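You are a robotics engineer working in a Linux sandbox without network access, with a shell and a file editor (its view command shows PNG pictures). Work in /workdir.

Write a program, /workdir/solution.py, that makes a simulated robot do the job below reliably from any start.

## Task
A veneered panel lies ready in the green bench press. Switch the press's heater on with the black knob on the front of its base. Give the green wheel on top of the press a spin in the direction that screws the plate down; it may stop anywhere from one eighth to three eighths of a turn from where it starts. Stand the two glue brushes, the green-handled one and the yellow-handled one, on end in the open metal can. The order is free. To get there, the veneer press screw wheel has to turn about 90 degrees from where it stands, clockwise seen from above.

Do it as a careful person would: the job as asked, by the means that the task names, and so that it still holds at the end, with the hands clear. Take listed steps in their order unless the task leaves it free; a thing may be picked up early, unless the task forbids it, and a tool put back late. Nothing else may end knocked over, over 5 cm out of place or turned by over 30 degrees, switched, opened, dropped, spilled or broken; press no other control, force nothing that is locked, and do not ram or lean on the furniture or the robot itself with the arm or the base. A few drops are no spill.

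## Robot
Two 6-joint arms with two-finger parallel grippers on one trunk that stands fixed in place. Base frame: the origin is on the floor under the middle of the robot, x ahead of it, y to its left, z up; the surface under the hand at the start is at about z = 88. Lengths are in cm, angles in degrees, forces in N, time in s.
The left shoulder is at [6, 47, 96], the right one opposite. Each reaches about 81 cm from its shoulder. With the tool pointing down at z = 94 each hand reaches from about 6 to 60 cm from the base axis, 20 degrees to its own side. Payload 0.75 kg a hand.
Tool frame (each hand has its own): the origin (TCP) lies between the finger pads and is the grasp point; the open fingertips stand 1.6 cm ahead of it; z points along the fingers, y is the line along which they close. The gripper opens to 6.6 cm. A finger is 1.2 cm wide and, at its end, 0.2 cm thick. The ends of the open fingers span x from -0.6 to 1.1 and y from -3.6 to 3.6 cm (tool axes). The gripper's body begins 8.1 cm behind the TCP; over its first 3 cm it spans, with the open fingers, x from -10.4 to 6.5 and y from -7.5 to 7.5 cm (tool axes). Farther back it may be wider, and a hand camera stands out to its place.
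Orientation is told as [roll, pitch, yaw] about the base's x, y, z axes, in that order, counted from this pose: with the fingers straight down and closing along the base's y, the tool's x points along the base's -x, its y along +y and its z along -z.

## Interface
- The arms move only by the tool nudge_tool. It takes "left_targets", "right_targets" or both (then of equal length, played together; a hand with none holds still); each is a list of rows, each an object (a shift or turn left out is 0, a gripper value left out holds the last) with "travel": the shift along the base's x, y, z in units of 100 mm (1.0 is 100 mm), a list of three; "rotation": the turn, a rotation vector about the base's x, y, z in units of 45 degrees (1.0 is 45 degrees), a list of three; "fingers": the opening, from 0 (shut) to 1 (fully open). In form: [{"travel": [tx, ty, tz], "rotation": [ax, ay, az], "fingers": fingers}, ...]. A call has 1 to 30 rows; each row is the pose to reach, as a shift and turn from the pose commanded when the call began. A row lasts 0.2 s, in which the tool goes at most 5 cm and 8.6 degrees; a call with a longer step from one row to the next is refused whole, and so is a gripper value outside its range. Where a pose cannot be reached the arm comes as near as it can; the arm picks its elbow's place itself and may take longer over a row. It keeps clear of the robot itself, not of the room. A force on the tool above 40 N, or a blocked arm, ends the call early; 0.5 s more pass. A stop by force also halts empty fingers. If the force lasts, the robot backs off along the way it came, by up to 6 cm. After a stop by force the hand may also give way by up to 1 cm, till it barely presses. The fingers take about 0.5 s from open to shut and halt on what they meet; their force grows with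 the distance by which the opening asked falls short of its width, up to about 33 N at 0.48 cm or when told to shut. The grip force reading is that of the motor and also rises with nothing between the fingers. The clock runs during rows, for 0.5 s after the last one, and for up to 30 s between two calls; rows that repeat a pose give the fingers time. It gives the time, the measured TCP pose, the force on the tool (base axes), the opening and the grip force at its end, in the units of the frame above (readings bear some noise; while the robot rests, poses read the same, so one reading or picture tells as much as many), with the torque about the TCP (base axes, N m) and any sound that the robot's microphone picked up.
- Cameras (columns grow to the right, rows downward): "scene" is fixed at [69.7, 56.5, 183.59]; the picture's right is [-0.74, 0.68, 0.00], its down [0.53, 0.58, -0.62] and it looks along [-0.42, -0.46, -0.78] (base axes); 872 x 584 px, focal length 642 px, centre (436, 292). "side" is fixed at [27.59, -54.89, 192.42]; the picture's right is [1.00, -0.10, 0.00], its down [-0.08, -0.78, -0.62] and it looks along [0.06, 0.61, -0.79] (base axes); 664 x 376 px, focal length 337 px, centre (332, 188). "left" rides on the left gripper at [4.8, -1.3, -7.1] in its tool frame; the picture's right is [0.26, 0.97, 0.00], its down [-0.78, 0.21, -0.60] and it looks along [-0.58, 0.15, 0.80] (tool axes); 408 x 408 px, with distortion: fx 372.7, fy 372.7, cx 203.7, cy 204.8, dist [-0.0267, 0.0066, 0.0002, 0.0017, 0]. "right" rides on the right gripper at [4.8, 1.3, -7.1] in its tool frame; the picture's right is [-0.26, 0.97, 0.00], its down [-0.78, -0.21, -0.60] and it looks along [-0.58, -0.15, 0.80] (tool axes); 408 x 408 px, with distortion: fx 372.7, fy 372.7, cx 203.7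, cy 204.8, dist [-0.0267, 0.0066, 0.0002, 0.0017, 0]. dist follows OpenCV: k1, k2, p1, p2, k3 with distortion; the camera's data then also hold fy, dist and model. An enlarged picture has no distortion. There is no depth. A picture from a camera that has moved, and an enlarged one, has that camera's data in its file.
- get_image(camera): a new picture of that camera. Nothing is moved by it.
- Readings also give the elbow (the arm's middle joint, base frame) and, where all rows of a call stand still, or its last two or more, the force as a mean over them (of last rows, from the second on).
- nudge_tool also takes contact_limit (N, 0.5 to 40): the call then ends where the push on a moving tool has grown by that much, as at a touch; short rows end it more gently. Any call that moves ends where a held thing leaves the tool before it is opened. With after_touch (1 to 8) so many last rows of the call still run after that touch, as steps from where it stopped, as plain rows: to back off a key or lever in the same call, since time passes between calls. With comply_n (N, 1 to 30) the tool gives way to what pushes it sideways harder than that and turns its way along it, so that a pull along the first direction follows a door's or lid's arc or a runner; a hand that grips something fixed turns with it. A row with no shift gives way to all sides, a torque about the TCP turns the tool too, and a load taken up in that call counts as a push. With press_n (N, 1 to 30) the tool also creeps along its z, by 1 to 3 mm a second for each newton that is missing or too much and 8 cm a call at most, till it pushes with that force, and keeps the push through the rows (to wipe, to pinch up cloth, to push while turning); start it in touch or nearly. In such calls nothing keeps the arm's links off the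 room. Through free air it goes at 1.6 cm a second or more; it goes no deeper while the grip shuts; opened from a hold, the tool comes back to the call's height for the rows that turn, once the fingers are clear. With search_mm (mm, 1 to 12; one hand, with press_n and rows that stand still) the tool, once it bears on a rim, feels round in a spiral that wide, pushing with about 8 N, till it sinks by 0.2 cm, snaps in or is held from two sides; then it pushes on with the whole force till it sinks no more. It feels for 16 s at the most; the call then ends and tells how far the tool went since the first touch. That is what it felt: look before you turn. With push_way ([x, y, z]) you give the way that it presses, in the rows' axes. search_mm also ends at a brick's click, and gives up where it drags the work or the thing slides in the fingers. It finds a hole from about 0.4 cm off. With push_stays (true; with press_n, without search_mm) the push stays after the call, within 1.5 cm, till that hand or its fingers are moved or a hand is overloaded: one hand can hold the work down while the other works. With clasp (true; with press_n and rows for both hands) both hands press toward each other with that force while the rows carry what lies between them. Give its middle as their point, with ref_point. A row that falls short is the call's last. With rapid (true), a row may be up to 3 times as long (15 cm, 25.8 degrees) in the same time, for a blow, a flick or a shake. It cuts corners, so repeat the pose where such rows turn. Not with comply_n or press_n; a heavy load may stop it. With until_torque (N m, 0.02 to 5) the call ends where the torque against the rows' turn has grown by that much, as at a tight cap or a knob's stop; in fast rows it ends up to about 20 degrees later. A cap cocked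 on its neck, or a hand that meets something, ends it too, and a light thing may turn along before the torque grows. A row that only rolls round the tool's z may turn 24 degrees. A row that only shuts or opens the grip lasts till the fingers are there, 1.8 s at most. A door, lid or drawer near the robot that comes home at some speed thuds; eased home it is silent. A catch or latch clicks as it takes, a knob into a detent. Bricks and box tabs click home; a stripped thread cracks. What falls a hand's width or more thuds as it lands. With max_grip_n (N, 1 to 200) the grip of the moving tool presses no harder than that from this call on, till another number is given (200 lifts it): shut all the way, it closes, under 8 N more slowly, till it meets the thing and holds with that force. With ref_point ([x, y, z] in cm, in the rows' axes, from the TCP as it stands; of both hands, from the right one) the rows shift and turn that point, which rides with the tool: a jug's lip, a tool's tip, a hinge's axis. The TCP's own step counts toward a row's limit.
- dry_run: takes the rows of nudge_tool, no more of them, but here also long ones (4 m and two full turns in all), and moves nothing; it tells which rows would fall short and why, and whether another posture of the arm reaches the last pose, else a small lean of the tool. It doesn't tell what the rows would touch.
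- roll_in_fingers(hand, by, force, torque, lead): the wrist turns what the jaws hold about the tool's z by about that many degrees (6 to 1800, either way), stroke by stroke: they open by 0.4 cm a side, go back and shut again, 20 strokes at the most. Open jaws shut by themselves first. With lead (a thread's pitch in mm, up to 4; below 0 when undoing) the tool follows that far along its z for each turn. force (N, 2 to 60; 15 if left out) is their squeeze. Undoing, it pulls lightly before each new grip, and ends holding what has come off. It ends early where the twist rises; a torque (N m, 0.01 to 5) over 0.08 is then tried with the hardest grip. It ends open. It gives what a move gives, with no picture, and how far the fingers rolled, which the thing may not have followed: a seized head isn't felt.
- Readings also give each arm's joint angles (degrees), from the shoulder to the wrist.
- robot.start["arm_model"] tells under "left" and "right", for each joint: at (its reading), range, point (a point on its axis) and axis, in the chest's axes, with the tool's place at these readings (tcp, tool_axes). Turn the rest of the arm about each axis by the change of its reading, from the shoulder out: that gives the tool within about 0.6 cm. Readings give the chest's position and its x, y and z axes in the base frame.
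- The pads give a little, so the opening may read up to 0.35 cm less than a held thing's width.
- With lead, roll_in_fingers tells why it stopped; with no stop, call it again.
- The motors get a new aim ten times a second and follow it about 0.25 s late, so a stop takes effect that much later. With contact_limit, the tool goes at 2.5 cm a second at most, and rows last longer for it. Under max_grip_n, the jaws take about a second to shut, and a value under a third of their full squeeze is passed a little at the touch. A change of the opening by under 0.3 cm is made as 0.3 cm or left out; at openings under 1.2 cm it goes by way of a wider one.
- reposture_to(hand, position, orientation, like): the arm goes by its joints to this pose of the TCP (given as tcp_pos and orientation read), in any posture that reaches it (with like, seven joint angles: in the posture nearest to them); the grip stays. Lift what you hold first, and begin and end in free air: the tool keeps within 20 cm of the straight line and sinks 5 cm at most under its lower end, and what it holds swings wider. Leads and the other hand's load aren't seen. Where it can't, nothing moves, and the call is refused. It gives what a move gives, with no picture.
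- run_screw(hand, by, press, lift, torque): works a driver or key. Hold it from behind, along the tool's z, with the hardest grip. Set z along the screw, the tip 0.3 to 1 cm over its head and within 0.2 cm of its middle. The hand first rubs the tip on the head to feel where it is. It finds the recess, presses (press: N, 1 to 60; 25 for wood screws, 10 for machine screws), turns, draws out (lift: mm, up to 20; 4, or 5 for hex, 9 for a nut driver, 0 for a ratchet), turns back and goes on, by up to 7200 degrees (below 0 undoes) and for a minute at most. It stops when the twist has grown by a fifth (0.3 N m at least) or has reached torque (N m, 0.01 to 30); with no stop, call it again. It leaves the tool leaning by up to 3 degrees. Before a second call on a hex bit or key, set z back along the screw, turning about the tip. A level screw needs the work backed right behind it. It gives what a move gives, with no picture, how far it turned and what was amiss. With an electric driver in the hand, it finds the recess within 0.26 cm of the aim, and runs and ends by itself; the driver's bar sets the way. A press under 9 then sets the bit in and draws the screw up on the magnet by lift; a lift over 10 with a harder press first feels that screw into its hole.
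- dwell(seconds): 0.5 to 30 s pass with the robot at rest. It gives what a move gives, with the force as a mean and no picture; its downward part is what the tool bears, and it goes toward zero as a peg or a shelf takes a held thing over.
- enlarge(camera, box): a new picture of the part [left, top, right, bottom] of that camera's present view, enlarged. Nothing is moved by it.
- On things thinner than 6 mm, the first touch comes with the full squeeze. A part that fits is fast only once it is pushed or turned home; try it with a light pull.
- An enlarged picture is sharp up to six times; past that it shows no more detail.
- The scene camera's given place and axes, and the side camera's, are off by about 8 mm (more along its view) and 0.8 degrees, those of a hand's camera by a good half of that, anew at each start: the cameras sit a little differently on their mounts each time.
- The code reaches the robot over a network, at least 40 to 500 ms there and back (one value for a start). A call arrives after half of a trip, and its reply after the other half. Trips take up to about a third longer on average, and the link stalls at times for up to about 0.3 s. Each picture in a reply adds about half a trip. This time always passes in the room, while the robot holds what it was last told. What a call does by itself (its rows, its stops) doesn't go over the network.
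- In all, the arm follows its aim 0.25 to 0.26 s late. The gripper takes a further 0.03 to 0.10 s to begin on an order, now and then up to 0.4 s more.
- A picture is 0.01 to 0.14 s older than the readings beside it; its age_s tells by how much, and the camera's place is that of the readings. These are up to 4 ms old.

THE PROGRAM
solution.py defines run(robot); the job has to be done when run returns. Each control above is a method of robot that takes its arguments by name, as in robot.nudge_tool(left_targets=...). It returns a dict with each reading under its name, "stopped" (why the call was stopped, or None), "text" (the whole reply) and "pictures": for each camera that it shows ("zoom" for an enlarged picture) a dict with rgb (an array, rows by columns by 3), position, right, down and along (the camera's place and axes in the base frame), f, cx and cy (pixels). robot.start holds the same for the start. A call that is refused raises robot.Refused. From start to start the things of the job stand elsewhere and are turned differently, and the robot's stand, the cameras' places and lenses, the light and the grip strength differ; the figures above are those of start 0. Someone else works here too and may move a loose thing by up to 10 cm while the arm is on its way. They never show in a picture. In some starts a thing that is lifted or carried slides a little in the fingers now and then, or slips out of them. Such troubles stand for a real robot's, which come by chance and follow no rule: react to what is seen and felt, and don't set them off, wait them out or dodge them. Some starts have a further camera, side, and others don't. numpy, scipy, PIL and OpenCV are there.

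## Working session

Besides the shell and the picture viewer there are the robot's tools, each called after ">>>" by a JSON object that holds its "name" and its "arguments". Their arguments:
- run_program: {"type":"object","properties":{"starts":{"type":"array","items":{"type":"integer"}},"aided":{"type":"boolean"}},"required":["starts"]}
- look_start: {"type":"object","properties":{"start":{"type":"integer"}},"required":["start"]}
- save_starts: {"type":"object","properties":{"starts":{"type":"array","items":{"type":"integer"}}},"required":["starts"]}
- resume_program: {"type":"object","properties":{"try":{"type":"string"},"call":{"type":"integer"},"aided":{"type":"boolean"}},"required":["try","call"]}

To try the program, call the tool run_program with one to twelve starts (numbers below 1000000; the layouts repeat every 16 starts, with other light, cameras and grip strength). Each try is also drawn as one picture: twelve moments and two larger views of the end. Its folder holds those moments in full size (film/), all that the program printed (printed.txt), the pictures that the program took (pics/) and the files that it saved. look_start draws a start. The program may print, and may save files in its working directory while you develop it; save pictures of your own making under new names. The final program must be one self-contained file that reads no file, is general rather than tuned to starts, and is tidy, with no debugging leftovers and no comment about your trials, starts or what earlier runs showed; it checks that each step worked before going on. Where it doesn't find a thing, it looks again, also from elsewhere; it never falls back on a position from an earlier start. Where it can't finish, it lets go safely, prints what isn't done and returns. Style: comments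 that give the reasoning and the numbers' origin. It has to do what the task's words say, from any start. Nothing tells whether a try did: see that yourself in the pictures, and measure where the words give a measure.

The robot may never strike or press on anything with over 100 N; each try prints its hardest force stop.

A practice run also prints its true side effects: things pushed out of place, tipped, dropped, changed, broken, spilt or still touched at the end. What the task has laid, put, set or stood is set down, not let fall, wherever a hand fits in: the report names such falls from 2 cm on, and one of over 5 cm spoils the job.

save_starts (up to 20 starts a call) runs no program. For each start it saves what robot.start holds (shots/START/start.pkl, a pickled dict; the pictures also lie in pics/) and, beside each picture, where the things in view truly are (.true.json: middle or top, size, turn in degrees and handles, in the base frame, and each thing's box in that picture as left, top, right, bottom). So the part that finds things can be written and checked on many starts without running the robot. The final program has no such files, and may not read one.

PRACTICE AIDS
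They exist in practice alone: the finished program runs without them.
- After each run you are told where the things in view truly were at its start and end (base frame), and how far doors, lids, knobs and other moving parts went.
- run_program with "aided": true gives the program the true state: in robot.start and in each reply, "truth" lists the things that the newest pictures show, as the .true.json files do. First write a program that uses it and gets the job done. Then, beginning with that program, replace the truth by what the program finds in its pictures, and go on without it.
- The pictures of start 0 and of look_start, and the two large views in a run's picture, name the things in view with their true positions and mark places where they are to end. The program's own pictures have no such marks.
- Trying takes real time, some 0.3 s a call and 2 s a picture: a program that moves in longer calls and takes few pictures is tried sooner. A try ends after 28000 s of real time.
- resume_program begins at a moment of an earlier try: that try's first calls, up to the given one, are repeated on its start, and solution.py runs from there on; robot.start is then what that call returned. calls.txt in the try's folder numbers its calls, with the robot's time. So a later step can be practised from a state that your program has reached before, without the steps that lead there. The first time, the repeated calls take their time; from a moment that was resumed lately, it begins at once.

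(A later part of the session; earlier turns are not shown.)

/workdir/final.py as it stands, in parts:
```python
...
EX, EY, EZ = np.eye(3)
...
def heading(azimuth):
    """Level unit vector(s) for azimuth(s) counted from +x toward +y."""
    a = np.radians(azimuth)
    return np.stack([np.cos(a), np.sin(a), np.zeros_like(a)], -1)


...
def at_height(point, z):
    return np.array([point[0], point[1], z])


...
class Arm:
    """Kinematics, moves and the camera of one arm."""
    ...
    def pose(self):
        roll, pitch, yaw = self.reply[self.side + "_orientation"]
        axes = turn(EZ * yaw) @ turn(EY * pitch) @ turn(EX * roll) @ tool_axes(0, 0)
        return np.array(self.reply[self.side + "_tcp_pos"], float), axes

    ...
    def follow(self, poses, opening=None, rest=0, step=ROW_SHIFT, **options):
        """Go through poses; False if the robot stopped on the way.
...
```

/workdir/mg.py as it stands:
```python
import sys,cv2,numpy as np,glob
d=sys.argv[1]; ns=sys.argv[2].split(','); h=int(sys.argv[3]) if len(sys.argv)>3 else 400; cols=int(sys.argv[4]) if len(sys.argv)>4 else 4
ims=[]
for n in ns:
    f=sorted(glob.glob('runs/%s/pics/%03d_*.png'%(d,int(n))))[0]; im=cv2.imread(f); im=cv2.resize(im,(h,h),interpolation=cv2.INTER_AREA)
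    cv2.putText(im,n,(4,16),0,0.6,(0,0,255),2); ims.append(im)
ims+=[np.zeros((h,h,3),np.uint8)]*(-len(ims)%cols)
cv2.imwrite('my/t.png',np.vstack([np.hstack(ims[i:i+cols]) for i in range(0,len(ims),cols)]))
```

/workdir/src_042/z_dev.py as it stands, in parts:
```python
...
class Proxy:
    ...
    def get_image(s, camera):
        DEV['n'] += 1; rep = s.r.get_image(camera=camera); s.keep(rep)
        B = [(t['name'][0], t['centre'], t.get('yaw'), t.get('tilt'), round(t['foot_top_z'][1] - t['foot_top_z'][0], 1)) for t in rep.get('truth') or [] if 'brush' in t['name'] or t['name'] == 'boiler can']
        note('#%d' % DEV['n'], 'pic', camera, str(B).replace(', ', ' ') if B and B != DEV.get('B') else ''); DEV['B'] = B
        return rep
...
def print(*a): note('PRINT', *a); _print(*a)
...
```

>>> {"name": "run_program", "arguments": {"starts": [184,185,186,187,188,189,190,191,192,193,194,195]}}

```text
start 184: the program ran to its end; ended at 242 s after 138 calls; force stops 0; side effects: none; picture: runs/044_start184/film.png
truly, at the start (base frame, cm): veneer press heater switch middle [56.8, 36.0, 91.6], turned to -0.0 degrees (shut 0.0, open 90.0); veneer press screw wheel middle [72.7, 23.0, 122.3], turned to 0.0 degrees (shut 0.0, open 1800.0); glue brush middle [48.0, -24.6, 88.6], turned -180.0 degrees; boiler can middle [43.8, -14.6, 93.5], turned -80.0 degrees; hide glue brush middle [58.3, -36.9, 88.6], turned -93.0 degrees; glue rag middle [45.3, -44.7, 88.3], its own corners [[36.9, -52.5, 88.4], [52.6, -53.0, 88.3], [53.4, -37.3, 88.3], [37.7, -36.8, 88.4]], 100% lying open
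truly, at the end (base frame, cm): veneer press heater switch middle [56.8, 36.0, 91.6], turned to 89.8 degrees (shut 0.0, open 90.0); veneer press screw wheel middle [73.0, 23.3, 122.3], turned to 87.3 degrees (shut 0.0, open 1800.0); glue brush middle [44.5, -10.2, 98.1], turned -80.0 degrees; boiler can middle [43.8, -14.6, 93.5], turned -80.0 degrees; hide glue brush middle [45.4, -16.1, 96.1], turned -57.0 degrees; glue rag middle [45.3, -44.7, 88.3], its own corners [[36.9, -52.5, 88.4], [52.6, -53.0, 88.3], [53.4, -37.3, 88.3], [37.7, -36.8, 88.4]], 100% lying open
truly, parts that move: veneer press heater switch turns from 0 (shut) to 90 (open) degrees: -0 at the start, -0 to 89.8 on the way, 89.8 at the end; veneer press screw wheel turns from 0 (shut) to 1800 (open) degrees: 0 at the start, 0 to 87.3 on the way, 87.3 at the end; veneer press platen slides from 0 (shut) to 40 (open) mm: 0 at the start, 0 to 1.9 on the way, 1.9 at the end; brad tacker trigger slides from 0 (shut) to 4 (open) mm: -0 at the start, -0 to -0 on the way, -0 at the end; brad tacker safety nose slides from 0 (shut) to 4 (open) mm: -0 at the start, -0 to -0 on the way, -0 at the end; sander battery release key slides from 0 (shut) to 4 (open) mm: -0 at the start, -0 to -0 on the way, -0 at the end; tacker battery release key slides from 0 (shut) to 4 (open) mm: -0 at the start, -0 to -0 on the way, -0 at the end; palm sander pad turns from 0 (shut) to 360 (open) degrees: -0 at the start, -0 to -0 on the way, -0 at the end
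The whole job is done.

start 185: the program ran to its end; ended at 214 s after 133 calls; force stops 0; side effects: none; picture: runs/044_start185/film.png
truly, at the start (base frame, cm): veneer press heater switch middle [56.8, 36.0, 91.6], turned to -0.0 degrees (shut 0.0, open 90.0); veneer press screw wheel middle [72.7, 23.0, 122.3], turned to 0.0 degrees (shut 0.0, open 1800.0); glue brush middle [55.5, -14.4, 88.6], turned -85.0 degrees; boiler can middle [41.1, -9.3, 93.5], turned -1.0 degrees; hide glue brush middle [45.0, -32.6, 88.6], turned 177.0 degrees; glue rag middle [45.3, -44.7, 88.3], its own corners [[36.9, -52.5, 88.4], [52.6, -53.0, 88.3], [53.4, -37.3, 88.3], [37.7, -36.8, 88.4]], 100% lying open
truly, at the end (base frame, cm): veneer press heater switch middle [56.8, 36.0, 91.6], turned to 90.0 degrees (shut 0.0, open 90.0); veneer press screw wheel middle [73.0, 23.3, 122.3], turned to 87.7 degrees (shut 0.0, open 1800.0); glue brush middle [36.7, -11.4, 98.0], turned -151.0 degrees; boiler can middle [40.8, -9.8, 93.5], turned -6.0 degrees; hide glue brush middle [45.2, -10.2, 98.1], turned -2.0 degrees; glue rag middle [45.3, -44.7, 88.3], its own corners [[36.9, -52.5, 88.4], [52.6, -53.0, 88.3], [53.4, -37.3, 88.3], [37.7, -36.8, 88.4]], 100% lying open
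truly, parts that move: veneer press heater switch turns from 0 (shut) to 90 (open) degrees: -0 at the start, -0 to 90 on the way, 90 at the end; veneer press screw wheel turns from 0 (shut) to 1800 (open) degrees: 0 at the start, 0 to 87.7 on the way, 87.7 at the end; veneer press platen slides from 0 (shut) to 40 (open) mm: 0 at the start, 0 to 1.9 on the way, 1.9 at the end; brad tacker trigger slides from 0 (shut) to 4 (open) mm: -0 at the start, -0 to -0 on the way, -0 at the end; brad tacker safety nose slides from 0 (shut) to 4 (open) mm: -0 at the start, -0 to -0 on the way, -0 at the end
The whole job is done.

start 186: the program ran to its end; ended at 218 s after 136 calls; force stops 0; side effects: none; picture: runs/044_start186/film.png
truly, at the start (base frame, cm): veneer press heater switch middle [56.8, 36.0, 91.6], turned to -0.0 degrees (shut 0.0, open 90.0); veneer press screw wheel middle [72.7, 23.0, 122.3], turned to 0.0 degrees (shut 0.0, open 1800.0); glue brush middle [44.3, -16.8, 88.6], turned -95.0 degrees; boiler can middle [53.8, -11.4, 93.5], turned 92.0 degrees; hide glue brush middle [44.7, -30.1, 88.6], turned -2.0 degrees; glue rag middle [45.3, -44.7, 88.3], its own corners [[36.9, -52.5, 88.4], [52.6, -53.0, 88.3], [53.4, -37.3, 88.3], [37.7, -36.8, 88.4]], 100% lying open
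truly, at the end (base frame, cm): veneer press heater switch middle [56.8, 36.0, 91.6], turned to 90.0 degrees (shut 0.0, open 90.0); veneer press screw wheel middle [73.0, 23.3, 122.3], turned to 93.2 degrees (shut 0.0, open 1800.0); glue brush middle [49.9, -10.9, 96.4], turned -143.0 degrees; boiler can middle [52.8, -10.8, 93.5], turned 83.0 degrees; hide glue brush middle [57.1, -11.5, 98.1], turned 162.0 degrees; glue rag middle [45.3, -44.7, 88.3], its own corners [[36.9, -52.5, 88.4], [52.6, -53.0, 88.3], [53.4, -37.3, 88.3], [37.7, -36.8, 88.4]], 100% lying open
truly, parts that move: veneer press heater switch turns from 0 (shut) to 90 (open) degrees: -0 at the start, -0 to 90 on the way, 90 at the end; veneer press screw wheel turns from 0 (shut) to 1800 (open) degrees: 0 at the start, 0 to 93.2 on the way, 93.2 at the end; veneer press platen slides from 0 (shut) to 40 (open) mm: 0 at the start, 0 to 2.1 on the way, 2.1 at the end
The whole job is done.

start 187: the program ran to its end; ended at 247 s after 133 calls; force stops 0; side effects: none; picture: runs/044_start187/film.png
truly, at the start (base frame, cm): veneer press heater switch middle [51.8, 41.0, 91.6], turned to -0.0 degrees (shut 0.0, open 90.0); veneer press screw wheel middle [67.7, 28.0, 122.3], turned to 0.0 degrees (shut 0.0, open 1800.0); glue brush middle [34.2, -14.5, 88.6], turned 98.0 degrees; boiler can middle [43.5, 5.3, 93.5], turned 55.0 degrees; hide glue brush middle [58.1, -20.4, 88.6], turned -168.0 degrees; glue rag middle [40.3, -39.7, 88.3], its own corners [[31.9, -47.5, 88.4], [47.6, -48.0, 88.3], [48.4, -32.3, 88.3], [32.7, -31.8, 88.4]], 100% lying open; brad tacker trigger middle [65.8, -62.0, 104.3], slid to -0.0 (shut 0.0, open 0.4); sander battery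 middle [46.0, -83.0, 101.0], turned -90.0 degrees; veneer press platen middle [68.0, 28.0, 103.2], slid to 0.0 (shut 0.0, open 4.0); brad tacker safety nose middle [62.6, -62.0, 89.1], slid to -0.0 (shut 0.0, open 0.4)
truly, at the end (base frame, cm): veneer press heater switch middle [51.8, 41.0, 91.6], turned to 90.0 degrees (shut 0.0, open 90.0); veneer press screw wheel middle [68.0, 28.3, 122.3], turned to 88.2 degrees (shut 0.0, open 1800.0); glue brush middle [39.3, 10.0, 98.1], turned -45.0 degrees; boiler can middle [42.0, 6.6, 93.5], turned 67.0 degrees; hide glue brush middle [39.7, 6.9, 96.5], turned -174.0 degrees; glue rag middle [40.3, -39.7, 88.3], its own corners [[31.9, -47.5, 88.4], [47.6, -48.0, 88.3], [48.4, -32.3, 88.3], [32.7, -31.8, 88.4]], 100% lying open; brad tacker trigger middle [65.8, -62.0, 104.3], slid to -0.0 (shut 0.0, open 0.4); sander battery middle [46.0, -83.0, 101.0], turned -90.0 degrees; veneer press platen middle [68.0, 28.0, 103.0], slid to 0.2 (shut 0.0, open 4.0)
truly, parts that move: veneer press heater switch turns from 0 (shut) to 90 (open) degrees: -0 at the start, -0 to 90 on the way, 90 at the end; veneer press screw wheel turns from 0 (shut) to 1800 (open) degrees: 0 at the start, 0 to 88.2 on the way, 88.2 at the end; brad tacker trigger slides from 0 (shut) to 4 (open) mm: -0 at the start, -0 to -0 on the way, -0 at the end; veneer press platen slides from 0 (shut) to 40 (open) mm: 0 at the start, 0 to 2 on the way, 2 at the end; brad tacker safety nose slides from 0 (shut) to 4 (open) mm: -0 at the start, -0 to -0 on the way, -0 at the end
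The whole job is done.

start 188: the program ran to its end; ended at 244 s after 133 calls; force stops 0; side effects: none; picture: runs/044_start188/film.png
truly, at the start (base frame, cm): veneer press heater switch middle [51.8, 36.0, 91.6], turned to -0.0 degrees (shut 0.0, open 90.0); veneer press screw wheel middle [67.7, 23.0, 122.3], turned to 0.0 degrees (shut 0.0, open 1800.0); glue brush middle [55.2, -31.2, 88.6], turned -83.0 degrees; boiler can middle [39.5, -9.6, 93.5], turned -180.0 degrees; hide glue brush middle [41.5, -24.9, 88.6], turned 174.0 degrees; glue rag middle [40.3, -44.7, 88.3], its own corners [[31.9, -52.5, 88.4], [47.6, -53.0, 88.3], [48.4, -37.3, 88.3], [32.7, -36.8, 88.4]], 100% lying open; brad tacker trigger middle [65.8, -67.0, 104.3], slid to -0.0 (shut 0.0, open 0.4)
truly, at the end (base frame, cm): veneer press heater switch middle [51.8, 36.0, 91.6], turned to 90.0 degrees (shut 0.0, open 90.0); veneer press screw wheel middle [68.0, 23.3, 122.3], turned to 90.8 degrees (shut 0.0, open 1800.0); glue brush middle [37.3, -5.2, 98.1], turned 96.0 degrees; boiler can middle [38.4, -9.5, 93.5], turned -177.0 degrees; hide glue brush middle [34.0, -10.4, 98.1], turned -161.0 degrees; glue rag middle [40.3, -44.7, 88.3], its own corners [[31.9, -52.5, 88.4], [47.6, -53.0, 88.3], [48.4, -37.3, 88.3], [32.7, -36.8, 88.4]], 100% lying open; brad tacker trigger middle [65.8, -67.0, 104.3], slid to -0.0 (shut 0.0, open 0.4)
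truly, parts that move: veneer press heater switch turns from 0 (shut) to 90 (open) degrees: -0 at the start, -0 to 90 on the way, 90 at the end; veneer press screw wheel turns from 0 (shut) to 1800 (open) degrees: 0 at the start, 0 to 90.8 on the way, 90.8 at the end; brad tacker trigger slides from 0 (shut) to 4 (open) mm: -0 at the start, -0 to -0 on the way, -0 at the end; veneer press platen slides from 0 (shut) to 40 (open) mm: 0 at the start, 0 to 2 on the way, 2 at the end; flat battery release key slides from 0 (shut) to 4 (open) mm: -0 at the start, -0 to -0 on the way, -0 at the end
The whole job is done.

start 189: the program ran to its end; ended at 352 s after 215 calls; force stops 0; side effects: none; picture: runs/044_start189/film.png
truly, at the start (base frame, cm): veneer press heater switch middle [56.8, 36.0, 91.6], turned to -0.0 degrees (shut 0.0, open 90.0); veneer press screw wheel middle [72.7, 23.0, 122.3], turned to 0.0 degrees (shut 0.0, open 1800.0); glue brush middle [43.7, -18.7, 88.6], turned 180.0 degrees; boiler can middle [43.0, -3.7, 93.5], turned 53.0 degrees; hide glue brush middle [60.2, -37.7, 88.6], turned -86.0 degrees; glue rag middle [45.3, -44.7, 88.3], its own corners [[36.9, -52.5, 88.4], [52.6, -53.0, 88.3], [53.4, -37.3, 88.3], [37.7, -36.8, 88.4]], 100% lying open
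truly, at the end (base frame, cm): veneer press heater switch middle [56.8, 36.0, 91.6], turned to 90.0 degrees (shut 0.0, open 90.0); veneer press screw wheel middle [73.0, 23.3, 122.3], turned to 87.1 degrees (shut 0.0, open 1800.0); glue brush middle [39.4, -6.2, 98.0], turned -162.0 degrees; boiler can middle [43.5, -4.4, 93.5], turned 61.0 degrees; hide glue brush middle [47.8, -4.4, 98.1], turned -3.0 degrees; glue rag middle [45.3, -44.7, 88.3], its own corners [[36.9, -52.5, 88.4], [52.6, -53.0, 88.3], [53.4, -37.3, 88.3], [37.7, -36.8, 88.4]], 100% lying open
truly, parts that move: veneer press heater switch turns from 0 (shut) to 90 (open) degrees: -0 at the start, -0 to 90 on the way, 90 at the end; veneer press screw wheel turns from 0 (shut) to 1800 (open) degrees: 0 at the start, 0 to 87.1 on the way, 87.1 at the end; veneer press platen slides from 0 (shut) to 40 (open) mm: 0 at the start, 0 to 1.9 on the way, 1.9 at the end; palm sander pad turns from 0 (shut) to 360 (open) degrees: -0 at the start, -0 to -0 on the way, -0 at the end
Trouble in standing the green brush in the can: it does not lie where it was seen
Trouble in standing the green brush in the can: it is not seen standing in the can
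The whole job is done.

start 190: the program ran to its end; ended at 206 s after 130 calls; force stops 0; side effects: none; picture: runs/044_start190/film.png
truly, at the start (base frame, cm): veneer press heater switch middle [46.8, 36.0, 91.6], turned to -0.0 degrees (shut 0.0, open 90.0); veneer press screw wheel middle [62.7, 23.0, 122.3], turned to 0.0 degrees (shut 0.0, open 1800.0); glue brush middle [33.1, -20.4, 88.6], turned 5.0 degrees; boiler can middle [37.7, 4.4, 93.5], turned -142.0 degrees; hide glue brush middle [46.6, -26.5, 88.6], turned -177.0 degrees; glue rag middle [35.3, -44.7, 88.3], its own corners [[26.9, -52.5, 88.4], [42.6, -53.0, 88.3], [43.4, -37.3, 88.3], [27.7, -36.8, 88.4]], 100% lying open; brad tacker trigger middle [60.8, -67.0, 104.3], slid to -0.0 (shut 0.0, open 0.4); veneer press platen middle [63.0, 23.0, 103.2], slid to 0.0 (shut 0.0, open 4.0); brad tacker safety nose middle [57.6, -67.0, 89.1], slid to -0.0 (shut 0.0, open 0.4); tack cloth middle [36.2, 73.3, 80.3], its own corners [[28.6, 63.9, 80.4], [45.2, 65.7, 80.4], [43.6, 82.3, 80.3], [27.0, 80.5, 80.4]], 100% lying open; laid-up veneer panel middle [63.0, 23.0, 97.4], turned 0.0 degrees; sander battery middle [41.0, -88.0, 101.0], turned -90.0 degrees
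truly, at the end (base frame, cm): veneer press heater switch middle [46.8, 36.0, 91.6], turned to 90.0 degrees (shut 0.0, open 90.0); veneer press screw wheel middle [63.0, 23.3, 122.3], turned to 90.1 degrees (shut 0.0, open 1800.0); glue brush middle [32.8, 2.8, 98.0], turned 3.0 degrees; boiler can middle [37.0, 3.7, 93.5], turned -147.0 degrees; hide glue brush middle [41.5, 3.5, 98.1], turned 4.0 degrees; glue rag middle [35.3, -44.7, 88.3], its own corners [[26.9, -52.5, 88.4], [42.6, -53.0, 88.3], [43.4, -37.3, 88.3], [27.7, -36.8, 88.4]], 100% lying open; brad tacker trigger middle [60.8, -67.0, 104.3], slid to -0.0 (shut 0.0, open 0.4); veneer press platen middle [63.0, 23.0, 103.0], slid to 0.2 (shut 0.0, open 4.0); brad tacker safety nose middle [57.6, -67.0, 89.1], slid to -0.0 (shut 0.0, open 0.4); laid-up veneer panel middle [63.0, 23.0, 97.4], turned 0.0 degrees
truly, parts that move: veneer press heater switch turns from 0 (shut) to 90 (open) degrees: -0 at the start, -0 to 90 on the way, 90 at the end; veneer press screw wheel turns from 0 (shut) to 1800 (open) degrees: 0 at the start, 0 to 90.1 on the way, 90.1 at the end; brad tacker trigger slides from 0 (shut) to 4 (open) mm: -0 at the start, -0 to -0 on the way, -0 at the end; veneer press platen slides from 0 (shut) to 40 (open) mm: 0 at the start, 0 to 2 on the way, 2 at the end; brad tacker safety nose slides from 0 (shut) to 4 (open) mm: -0 at the start, -0 to -0 on the way, -0 at the end; knob drawer slides from 0 (shut) to 306 (open) mm: 0 at the start, 0 to 0 on the way, 0 at the end; glide drawer slides from 0 (shut) to 306 (open) mm: 0 at the start, 0 to 0 on the way, 0 at the end; clamp cupboard door turns from 0 (shut) to 100 (open) degrees: 0 at the start, 0 to 0 on the way, 0 at the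 end
The whole job is done.

start 191: the program ran to its end; ended at 400 s after 233 calls; force stops 0; side effects: none; picture: runs/044_start191/film.png
truly, at the start (base frame, cm): veneer press heater switch middle [46.8, 31.0, 91.6], turned to -0.0 degrees (shut 0.0, open 90.0); veneer press screw wheel middle [62.7, 18.0, 122.3], turned to 0.0 degrees (shut 0.0, open 1800.0); glue brush middle [31.6, -23.4, 88.6], turned -161.0 degrees; boiler can middle [34.0, -9.9, 93.5], turned 109.0 degrees; hide glue brush middle [37.2, -33.6, 88.6], turned 11.0 degrees; glue rag middle [35.3, -49.7, 88.3], its own corners [[26.9, -57.5, 88.4], [42.6, -58.0, 88.3], [43.4, -42.3, 88.3], [27.7, -41.8, 88.4]], 100% lying open; brad tacker trigger middle [60.8, -72.0, 104.3], slid to -0.0 (shut 0.0, open 0.4); tack cloth middle [36.2, 68.3, 80.3], its own corners [[28.6, 58.9, 80.4], [45.2, 60.7, 80.4], [43.6, 77.3, 80.3], [27.0, 75.5, 80.4]], 100% lying open
truly, at the end (base frame, cm): veneer press heater switch middle [46.8, 31.0, 91.6], turned to 90.0 degrees (shut 0.0, open 90.0); veneer press screw wheel middle [63.0, 18.3, 122.3], turned to 93.3 degrees (shut 0.0, open 1800.0); glue brush middle [29.6, -11.6, 98.1], turned -172.0 degrees; boiler can middle [33.7, -10.1, 93.5], turned 109.0 degrees; hide glue brush middle [37.1, -7.4, 98.1], turned -124.0 degrees; glue rag middle [35.3, -49.7, 88.3], its own corners [[26.9, -57.5, 88.4], [42.6, -58.0, 88.3], [43.4, -42.3, 88.3], [27.7, -41.8, 88.4]], 100% lying open; brad tacker trigger middle [60.8, -72.0, 104.3], slid to -0.0 (shut 0.0, open 0.4); tack cloth middle [36.2, 68.3, 80.3], its own corners [[28.6, 58.9, 80.4], [45.2, 60.7, 80.4], [43.6, 77.3, 80.3], [27.0, 75.5, 80.4]], 100% lying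 open
truly, parts that move: veneer press heater switch turns from 0 (shut) to 90 (open) degrees: -0 at the start, -0 to 90 on the way, 90 at the end; veneer press screw wheel turns from 0 (shut) to 1800 (open) degrees: 0 at the start, 0 to 93.3 on the way, 93.3 at the end; brad tacker trigger slides from 0 (shut) to 4 (open) mm: -0 at the start, -0 to -0 on the way, -0 at the end; veneer press platen slides from 0 (shut) to 40 (open) mm: 0 at the start, 0 to 2.1 on the way, 2.1 at the end; brad tacker safety nose slides from 0 (shut) to 4 (open) mm: -0 at the start, -0 to -0 on the way, -0 at the end
Trouble in standing the green brush in the can: it does not lie where it was seen
Trouble in standing the yellow brush in the can: stopped in row 6 (right hand): the held thing left the tool; the commanded pose is now the measured one
Trouble in standing the yellow brush in the can: stopped in row 6 (right hand): the held thing left the tool; the commanded pose is now the measured one
Trouble in standing the yellow brush in the can: stopped in row 5 (right hand): the held thing left the tool; the commanded pose is now the measured one
The whole job is done.

start 192: the program ran to its end; ended at 242 s after 136 calls; force stops 0; side effects: none; picture: runs/044_start192/film.png
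truly, at the start (base frame, cm): veneer press heater switch middle [46.8, 36.0, 91.6], turned to -0.0 degrees (shut 0.0, open 90.0); veneer press screw wheel middle [62.7, 23.0, 122.3], turned to 0.0 degrees (shut 0.0, open 1800.0); glue brush middle [33.9, -11.6, 88.6], turned 105.0 degrees; boiler can middle [45.0, -8.0, 93.5], turned 0.0 degrees; hide glue brush middle [35.7, -27.2, 88.6], turned 7.0 degrees; glue rag middle [35.3, -44.7, 88.3], its own corners [[26.9, -52.5, 88.4], [42.6, -53.0, 88.3], [43.4, -37.3, 88.3], [27.7, -36.8, 88.4]], 100% lying open; brad tacker trigger middle [60.8, -67.0, 104.3], slid to -0.0 (shut 0.0, open 0.4); veneer press platen middle [63.0, 23.0, 103.2], slid to 0.0 (shut 0.0, open 4.0); brad tacker safety nose middle [57.6, -67.0, 89.1], slid to -0.0 (shut 0.0, open 0.4); tack cloth middle [36.2, 73.3, 80.3], its own corners [[28.6, 63.9, 80.4], [45.2, 65.7, 80.4], [43.6, 82.3, 80.3], [27.0, 80.5, 80.4]], 100% lying open; laid-up veneer panel middle [63.0, 23.0, 97.4], turned 0.0 degrees
truly, at the end (base frame, cm): veneer press heater switch middle [46.8, 36.0, 91.6], turned to 90.0 degrees (shut 0.0, open 90.0); veneer press screw wheel middle [63.0, 23.3, 122.3], turned to 83.8 degrees (shut 0.0, open 1800.0); glue brush middle [45.3, -4.6, 98.1], turned -87.0 degrees; boiler can middle [44.3, -8.8, 93.5], turned -8.0 degrees; hide glue brush middle [40.3, -10.6, 98.0], turned 24.0 degrees; glue rag middle [35.3, -44.7, 88.3], its own corners [[26.9, -52.5, 88.4], [42.6, -53.0, 88.3], [43.4, -37.3, 88.3], [27.7, -36.8, 88.4]], 100% lying open; brad tacker trigger middle [60.8, -67.0, 104.3], slid to -0.0 (shut 0.0, open 0.4); veneer press platen middle [63.0, 23.0, 103.0], slid to 0.19 (shut 0.0, open 4.0); brad tacker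 safety nose middle [57.6, -67.0, 89.1], slid to -0.0 (shut 0.0, open 0.4)
truly, parts that move: veneer press heater switch turns from 0 (shut) to 90 (open) degrees: -0 at the start, -0 to 90 on the way, 90 at the end; veneer press screw wheel turns from 0 (shut) to 1800 (open) degrees: 0 at the start, 0 to 83.8 on the way, 83.8 at the end; brad tacker trigger slides from 0 (shut) to 4 (open) mm: -0 at the start, -0 to -0 on the way, -0 at the end; veneer press platen slides from 0 (shut) to 40 (open) mm: 0 at the start, 0 to 1.9 on the way, 1.9 at the end; brad tacker safety nose slides from 0 (shut) to 4 (open) mm: -0 at the start, -0 to -0 on the way, -0 at the end; knob drawer slides from 0 (shut) to 306 (open) mm: 0 at the start, 0 to 0 on the way, 0 at the end; glide drawer slides from 0 (shut) to 306 (open) mm: 0 at the start, 0 to 0 on the way, 0 at the end; clamp cupboard door turns from 0 (shut) to 100 (open) degrees: 0 at the start, 0 to 0 on the way, 0 at the end
The whole job is done.

start 193: the program ran to its end; ended at 281 s after 144 calls; force stops 0; side effects: none; picture: runs/044_start193/film.png
truly, at the start (base frame, cm): veneer press heater switch middle [56.8, 36.0, 91.6], turned to -0.0 degrees (shut 0.0, open 90.0); veneer press screw wheel middle [72.7, 23.0, 122.3], turned to 0.0 degrees (shut 0.0, open 1800.0); glue brush middle [46.8, -18.6, 88.6], turned 13.0 degrees; boiler can middle [48.0, 0.4, 93.5], turned -1.0 degrees; hide glue brush middle [52.8, -30.4, 88.6], turned 178.0 degrees; glue rag middle [45.3, -44.7, 88.3], its own corners [[36.9, -52.5, 88.4], [52.6, -53.0, 88.3], [53.4, -37.3, 88.3], [37.7, -36.8, 88.4]], 100% lying open
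truly, at the end (base frame, cm): veneer press heater switch middle [56.8, 36.0, 91.6], turned to 88.7 degrees (shut 0.0, open 90.0); veneer press screw wheel middle [73.0, 23.3, 122.3], turned to 86.5 degrees (shut 0.0, open 1800.0); glue brush middle [44.7, -1.5, 96.8], turned 74.0 degrees; boiler can middle [47.7, 0.3, 93.5], turned 0.0 degrees; hide glue brush middle [48.1, 4.5, 98.2], turned 86.0 degrees; glue rag middle [45.3, -44.7, 88.3], its own corners [[36.9, -52.5, 88.4], [52.6, -53.0, 88.3], [53.4, -37.3, 88.3], [37.7, -36.8, 88.4]], 100% lying open
truly, parts that move: veneer press heater switch turns from 0 (shut) to 90 (open) degrees: -0 at the start, -0 to 88.8 on the way, 88.7 at the end; veneer press screw wheel turns from 0 (shut) to 1800 (open) degrees: 0 at the start, 0 to 86.5 on the way, 86.5 at the end; veneer press platen slides from 0 (shut) to 40 (open) mm: 0 at the start, 0 to 1.9 on the way, 1.9 at the end; brad tacker safety nose slides from 0 (shut) to 4 (open) mm: -0 at the start, -0 to -0 on the way, -0 at the end; brad tacker trigger slides from 0 (shut) to 4 (open) mm: -0 at the start, -0 to -0 on the way, -0 at the end; clamp cupboard door turns from 0 (shut) to 100 (open) degrees: 0 at the start, 0 to 0 on the way, 0 at the end
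Trouble in standing the green brush in the can: it does not lie where it was seen
The whole job is done.

start 194: the program ran to its end; ended at 267 s after 132 calls; force stops 0; side effects: none; picture: runs/044_start194/film.png
truly, at the start (base frame, cm): veneer press heater switch middle [56.8, 36.0, 91.6], turned to -0.0 degrees (shut 0.0, open 90.0); veneer press screw wheel middle [72.7, 23.0, 122.3], turned to 0.0 degrees (shut 0.0, open 1800.0); glue brush middle [49.5, -16.2, 88.6], turned 153.0 degrees; boiler can middle [47.4, -0.9, 93.5], turned -84.0 degrees; hide glue brush middle [53.1, -27.0, 88.6], turned 178.0 degrees; glue rag middle [45.3, -44.7, 88.3], its own corners [[36.9, -52.5, 88.4], [52.6, -53.0, 88.3], [53.4, -37.3, 88.3], [37.7, -36.8, 88.4]], 100% lying open
truly, at the end (base frame, cm): veneer press heater switch middle [56.8, 36.0, 91.6], turned to 90.0 degrees (shut 0.0, open 90.0); veneer press screw wheel middle [73.0, 23.3, 122.3], turned to 83.2 degrees (shut 0.0, open 1800.0); glue brush middle [43.0, -0.2, 98.0], turned -167.0 degrees; boiler can middle [47.4, -0.9, 93.5], turned -83.0 degrees; hide glue brush middle [51.8, -1.8, 98.1], turned -22.0 degrees; glue rag middle [45.3, -44.7, 88.3], its own corners [[36.9, -52.5, 88.4], [52.6, -53.0, 88.3], [53.4, -37.3, 88.3], [37.7, -36.8, 88.4]], 100% lying open
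truly, parts that move: veneer press heater switch turns from 0 (shut) to 90 (open) degrees: -0 at the start, -0 to 90 on the way, 90 at the end; veneer press screw wheel turns from 0 (shut) to 1800 (open) degrees: 0 at the start, 0 to 83.2 on the way, 83.2 at the end; veneer press platen slides from 0 (shut) to 40 (open) mm: 0 at the start, 0 to 1.8 on the way, 1.8 at the end; brad tacker safety nose slides from 0 (shut) to 4 (open) mm: -0 at the start, -0 to -0 on the way, -0 at the end
The whole job is done.

start 195: the program ran to its end; ended at 217 s after 145 calls; force stops 0; side effects: none; picture: runs/044_start195/film.png
truly, at the start (base frame, cm): veneer press heater switch middle [46.8, 36.0, 91.6], turned to -0.0 degrees (shut 0.0, open 90.0); veneer press screw wheel middle [62.7, 23.0, 122.3], turned to 0.0 degrees (shut 0.0, open 1800.0); glue brush middle [36.0, -22.6, 88.6], turned 10.0 degrees; boiler can middle [33.8, -4.3, 93.5], turned 84.0 degrees; hide glue brush middle [45.5, -28.5, 88.6], turned 3.0 degrees; glue rag middle [35.3, -44.7, 88.3], its own corners [[26.9, -52.5, 88.4], [42.6, -53.0, 88.3], [43.4, -37.3, 88.3], [27.7, -36.8, 88.4]], 100% lying open; brad tacker trigger middle [60.8, -67.0, 104.3], slid to -0.0 (shut 0.0, open 0.4); veneer press platen middle [63.0, 23.0, 103.2], slid to 0.0 (shut 0.0, open 4.0); brad tacker safety nose middle [57.6, -67.0, 89.1], slid to -0.0 (shut 0.0, open 0.4); tack cloth middle [36.2, 73.3, 80.3], its own corners [[28.6, 63.9, 80.4], [45.2, 65.7, 80.4], [43.6, 82.3, 80.3], [27.0, 80.5, 80.4]], 100% lying open; laid-up veneer panel middle [63.0, 23.0, 97.4], turned 0.0 degrees
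truly, at the end (base frame, cm): veneer press heater switch middle [46.8, 36.0, 91.6], turned to 90.0 degrees (shut 0.0, open 90.0); veneer press screw wheel middle [63.0, 23.3, 122.3], turned to 85.2 degrees (shut 0.0, open 1800.0); glue brush middle [29.7, -7.4, 98.0], turned 18.0 degrees; boiler can middle [33.6, -5.4, 93.5], turned 72.0 degrees; hide glue brush middle [37.9, -6.1, 98.1], turned -173.0 degrees; glue rag middle [35.3, -44.7, 88.3], its own corners [[26.9, -52.5, 88.4], [42.6, -53.0, 88.3], [43.4, -37.3, 88.3], [27.7, -36.8, 88.4]], 100% lying open; brad tacker trigger middle [60.8, -67.0, 104.3], slid to -0.0 (shut 0.0, open 0.4); veneer press platen middle [63.0, 23.0, 103.0], slid to 0.19 (shut 0.0, open 4.0); brad tacker safety nose middle [57.6, -67.0, 89.1], slid to -0.0 (shut 0.0, open 0.4); laid-up veneer panel middle [63.0, 23.0, 97.4], turned 0.0 degrees
truly, parts that move: veneer press heater switch turns from 0 (shut) to 90 (open) degrees: -0 at the start, -0 to 90 on the way, 90 at the end; veneer press screw wheel turns from 0 (shut) to 1800 (open) degrees: 0 at the start, 0 to 85.2 on the way, 85.2 at the end; brad tacker trigger slides from 0 (shut) to 4 (open) mm: -0 at the start, -0 to -0 on the way, -0 at the end; veneer press platen slides from 0 (shut) to 40 (open) mm: 0 at the start, 0 to 1.9 on the way, 1.9 at the end; brad tacker safety nose slides from 0 (shut) to 4 (open) mm: -0 at the start, -0 to -0 on the way, -0 at the end; knob drawer slides from 0 (shut) to 306 (open) mm: 0 at the start, 0 to 0 on the way, 0 at the end; glide drawer slides from 0 (shut) to 306 (open) mm: 0 at the start, 0 to 0 on the way, 0 at the end
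Trouble in standing the green brush in the can: it does not lie where it was seen
The whole job is done.
```

```bash
cd /workdir && ls runs/044_start189/pics | grep png | tr '\n' ' ' | sed 's/.png//g; s/_right/r/g; s/_left/l/g'; echo; echo; ls runs/044_start191/pics | grep png | tr '\n' ' ' | sed 's/.png//g; s/_right/r/g; s/_left/l/g'
```

```text
000l 000r 000_scene 000_side 001_scene 002_side 003_scene 004_side 006l 009l 020_scene 021_side 023l 025l 028l 030l 032l 035l 037l 045l 049_scene 050_side 053r 055r 058r 060r 061_zoom 062_zoom 068r 071r 073r 075r 081r 090r 093r 095r 104r 124r 127r 129r 132r 136r 139r 141r 144r 146_scene 147_side 149r 151r 154r 156r 161r 169r 172r 174r 179r 195r 198_scene 199_side 201r 203r 205r 207r 213r 222r 224r 226r 233r 248r 

000l 000r 000_scene 000_side 001_scene 002_side 003_scene 004_side 006l 009l 020_scene 021_side 023l 026l 028l 031l 033l 035l 038l 040l 048l 053_scene 054_side 057r 059r 062r 064r 072r 073_zoom 074_zoom 080r 083r 085r 087r 094r 102r 105r 107r 113r 128r 132r 134r 136r 139r 144r 157r 162r 164r 166r 169r 174r 187r 191r 193r 196r 198r 203r 215r 220r 222r 224r 226r 232r 241r 244r 246r 248r 254r 270r 
```

View /workdir/runs/044_start189/film.png

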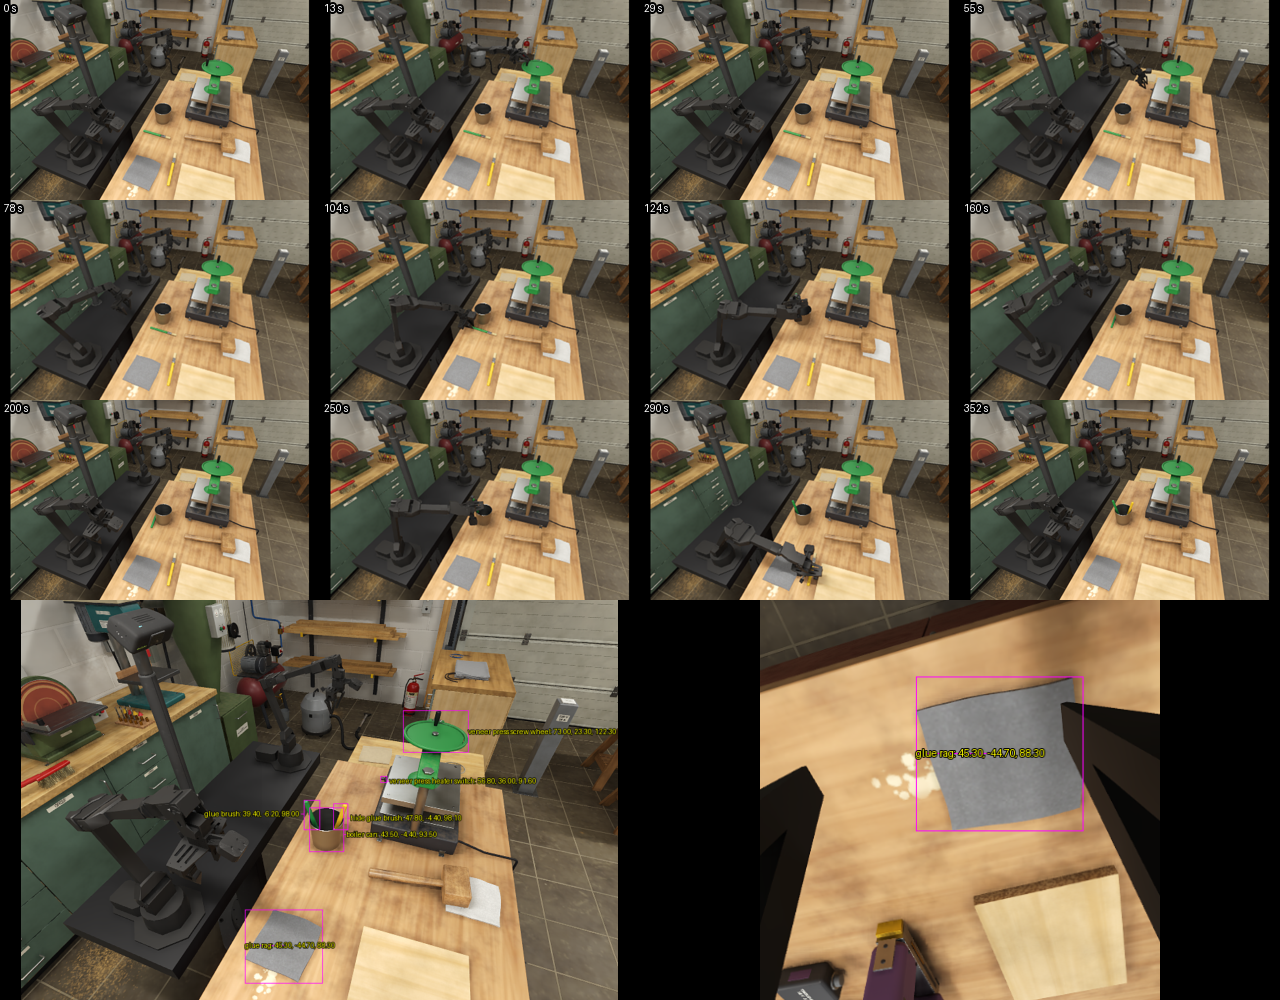

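```bash
cd /workdir && python3 mg.py 044_start189 81,90,93,95,104,124,169,172,174,179 290 5; sed -n '72,112p' runs/044_start189/calls.txt | tr '\n' ';'
```

```text
72 102.5 s nudge_tool;73 103.9 s nudge_tool;74 106.3 s nudge_tool;75 106.4 s get_image;76 110.6 s nudge_tool;77 110.7 s get_image;78 112.6 s nudge_tool;79 112.7 s get_image;80 115.0 s nudge_tool;81 117.2 s nudge_tool;82 119.3 s nudge_tool;83 121.5 s nudge_tool;84 123.7 s nudge_tool;85 125.1 s nudge_tool;86 125.2 s get_image;87 126.8 s nudge_tool;88 128.0 s nudge_tool;89 130.2 s nudge_tool;90 132.4 s nudge_tool;91 134.6 s nudge_tool;92 136.8 s nudge_tool;93 138.9 s nudge_tool;94 139.7 s nudge_tool;95 141.9 s nudge_tool;96 143.3 s nudge_tool;97 144.5 s nudge_tool;98 145.7 s nudge_tool;99 146.9 s nudge_tool;100 149.3 s nudge_tool;101 151.4 s nudge_tool;102 154.2 s nudge_tool;103 154.3 s get_image;104 160.3 s nudge_tool;105 160.4 s get_image;106 166.0 s nudge_tool;107 166.1 s get_image;108 171.3 s nudge_tool;109 171.3 s get_image;110 172.9 s nudge_tool;111 174.5 s nudge_tool;112 179.5 s nudge_tool;
```

View /workdir/my/t.png

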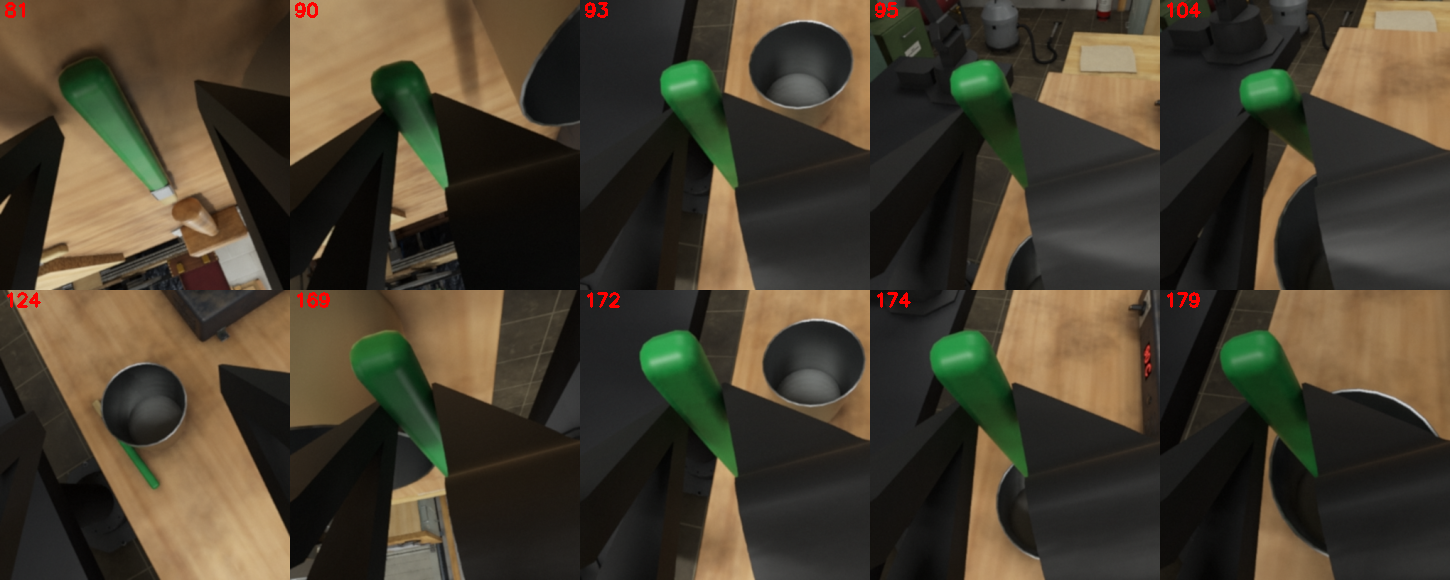

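```bash
cd /workdir && cp final.py solution.py && cat >> solution.py <<'E'

np.set_printoptions(precision=1, suppress=True, linewidth=200)
def show(robot, arm, tag):
    t = {}
    for cam in ('scene', 'right'):
        t.update({x['name']: x for x in robot.get_image(camera=cam)['truth']})
    can = np.array(t['boiler can']['centre']); b = t['glue brush']
    w = heading(b['yaw']) * np.cos(np.radians(b['tilt'])) + EZ * np.sin(np.radians(b['tilt'])); w = w * np.sign(w[2])
    c = np.array(b['centre']); p, A = arm.pose; l = -w @ A
    print(tag, 'can', can[:2], 'c', c, 'foot', c - 9.75 * w - at_height(can, 0), 'tcp', p, 'tilt %.0f skew %.0f' % (np.degrees(np.arctan2(l[2], -l[0])), np.degrees(np.arcsin(l[1]))), 'c in tool', (c - p) @ A, 'w', arm.opening, b['yaw'], b['tilt'])
def run(robot):
    robot.start['pictures'] = robot.get_image(camera='right')['pictures']
    arm = Arm(robot, 'right'); show(robot, arm, 'start'); print(arm.pose[1], arm.joints)
    for k in range(5):
        arm.follow([arm.pose], rest=7, press_n=6, push_way=[0, 0, -1]); show(robot, arm, k)
E
```

```text
(no output)
```

>>> {"name": "resume_program", "arguments": {"try": "044_start189", "call": 79, "aided": true}}

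```text
start 189: the program ran to its end; ended at 125 s after 18 calls; force stops 0; side effects: glue brush is still touched; picture: runs/045_start189/film.png
truly, at the start (base frame, cm): veneer press heater switch middle [56.8, 36.0, 91.6], turned to -0.0 degrees (shut 0.0, open 90.0); veneer press screw wheel middle [72.7, 23.0, 122.3], turned to 0.0 degrees (shut 0.0, open 1800.0); glue brush middle [43.7, -18.7, 88.6], turned 180.0 degrees; boiler can middle [43.0, -3.7, 93.5], turned 53.0 degrees; hide glue brush middle [60.2, -37.7, 88.6], turned -86.0 degrees; glue rag middle [45.3, -44.7, 88.3], its own corners [[36.9, -52.5, 88.4], [52.6, -53.0, 88.3], [53.4, -37.3, 88.3], [37.7, -36.8, 88.4]], 100% lying open
truly, at the end (base frame, cm): veneer press heater switch middle [56.8, 36.0, 91.6], turned to 90.0 degrees (shut 0.0, open 90.0); veneer press screw wheel middle [73.0, 23.3, 122.3], turned to 87.1 degrees (shut 0.0, open 1800.0); glue brush middle [39.0, -1.2, 104.1], turned -89.0 degrees; boiler can middle [43.0, -3.8, 93.5], turned 53.0 degrees; hide glue brush middle [60.2, -37.7, 88.6], turned -86.0 degrees; glue rag middle [45.3, -44.7, 88.3], its own corners [[36.9, -52.5, 88.4], [52.6, -53.0, 88.3], [53.4, -37.3, 88.3], [37.7, -36.8, 88.4]], 100% lying open
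truly, parts that move: veneer press heater switch turns from 0 (shut) to 90 (open) degrees: -0 at the start, -0 to 90 on the way, 90 at the end; veneer press screw wheel turns from 0 (shut) to 1800 (open) degrees: 0 at the start, 0 to 87.1 on the way, 87.1 at the end; veneer press platen slides from 0 (shut) to 40 (open) mm: 0 at the start, 0 to 1.9 on the way, 1.9 at the end
start can [43.  -3.7] c [ 39.5  -2.3 113.1] foot [ -3.8  -1.8 103.9] tcp [ 39.6  -6.5 120. ] tilt -8 skew -19 c in tool [-6.2 -0.1  5.2] w 1.5 -96.0 109
[[-0.2  0.9 -0.3]
 [ 0.1  0.3  0.9]
 [ 1.   0.2 -0.2]] [28.8 18.4 70.  79.5 79.3 81.5]
0 can [43.  -3.7] c [ 39.5  -2.3 110.7] foot [ -3.8  -1.8 101.5] tcp [ 39.6  -6.5 117.5] tilt -8 skew -19 c in tool [-6.2 -0.1  5.2] w 1.5 -96.0 109
1 can [43.  -3.7] c [ 39.4  -2.2 108.4] foot [-3.9 -1.7 99.2] tcp [ 39.5  -6.5 115.2] tilt -8 skew -20 c in tool [-6.1 -0.1  5.2] w 1.5 -96.0 109
2 can [42.8 -3.1] c [ 39.2  -1.8 108. ] foot [-3.9 -2.7 99.1] tcp [ 39.4  -6.5 114.6] tilt -14 skew -21 c in tool [-6.  -0.   5.5] w 1.48 -94.0 114
3 can [42.9 -3.3] c [ 39.   -1.2 106.9] foot [-3.8 -2.6 98.4] tcp [ 39.4  -6.5 113.5] tilt -20 skew -20 c in tool [-5.8 -0.   6.2] w 1.48 -89.0 119
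4 can [43.  -3.8] c [ 39.   -1.2 104.1] foot [-3.9 -2.1 95.6] tcp [ 39.5  -6.5 110.5] tilt -19 skew -20 c in tool [-5.5  0.   6.2] w 1.48 -89.0 119
```

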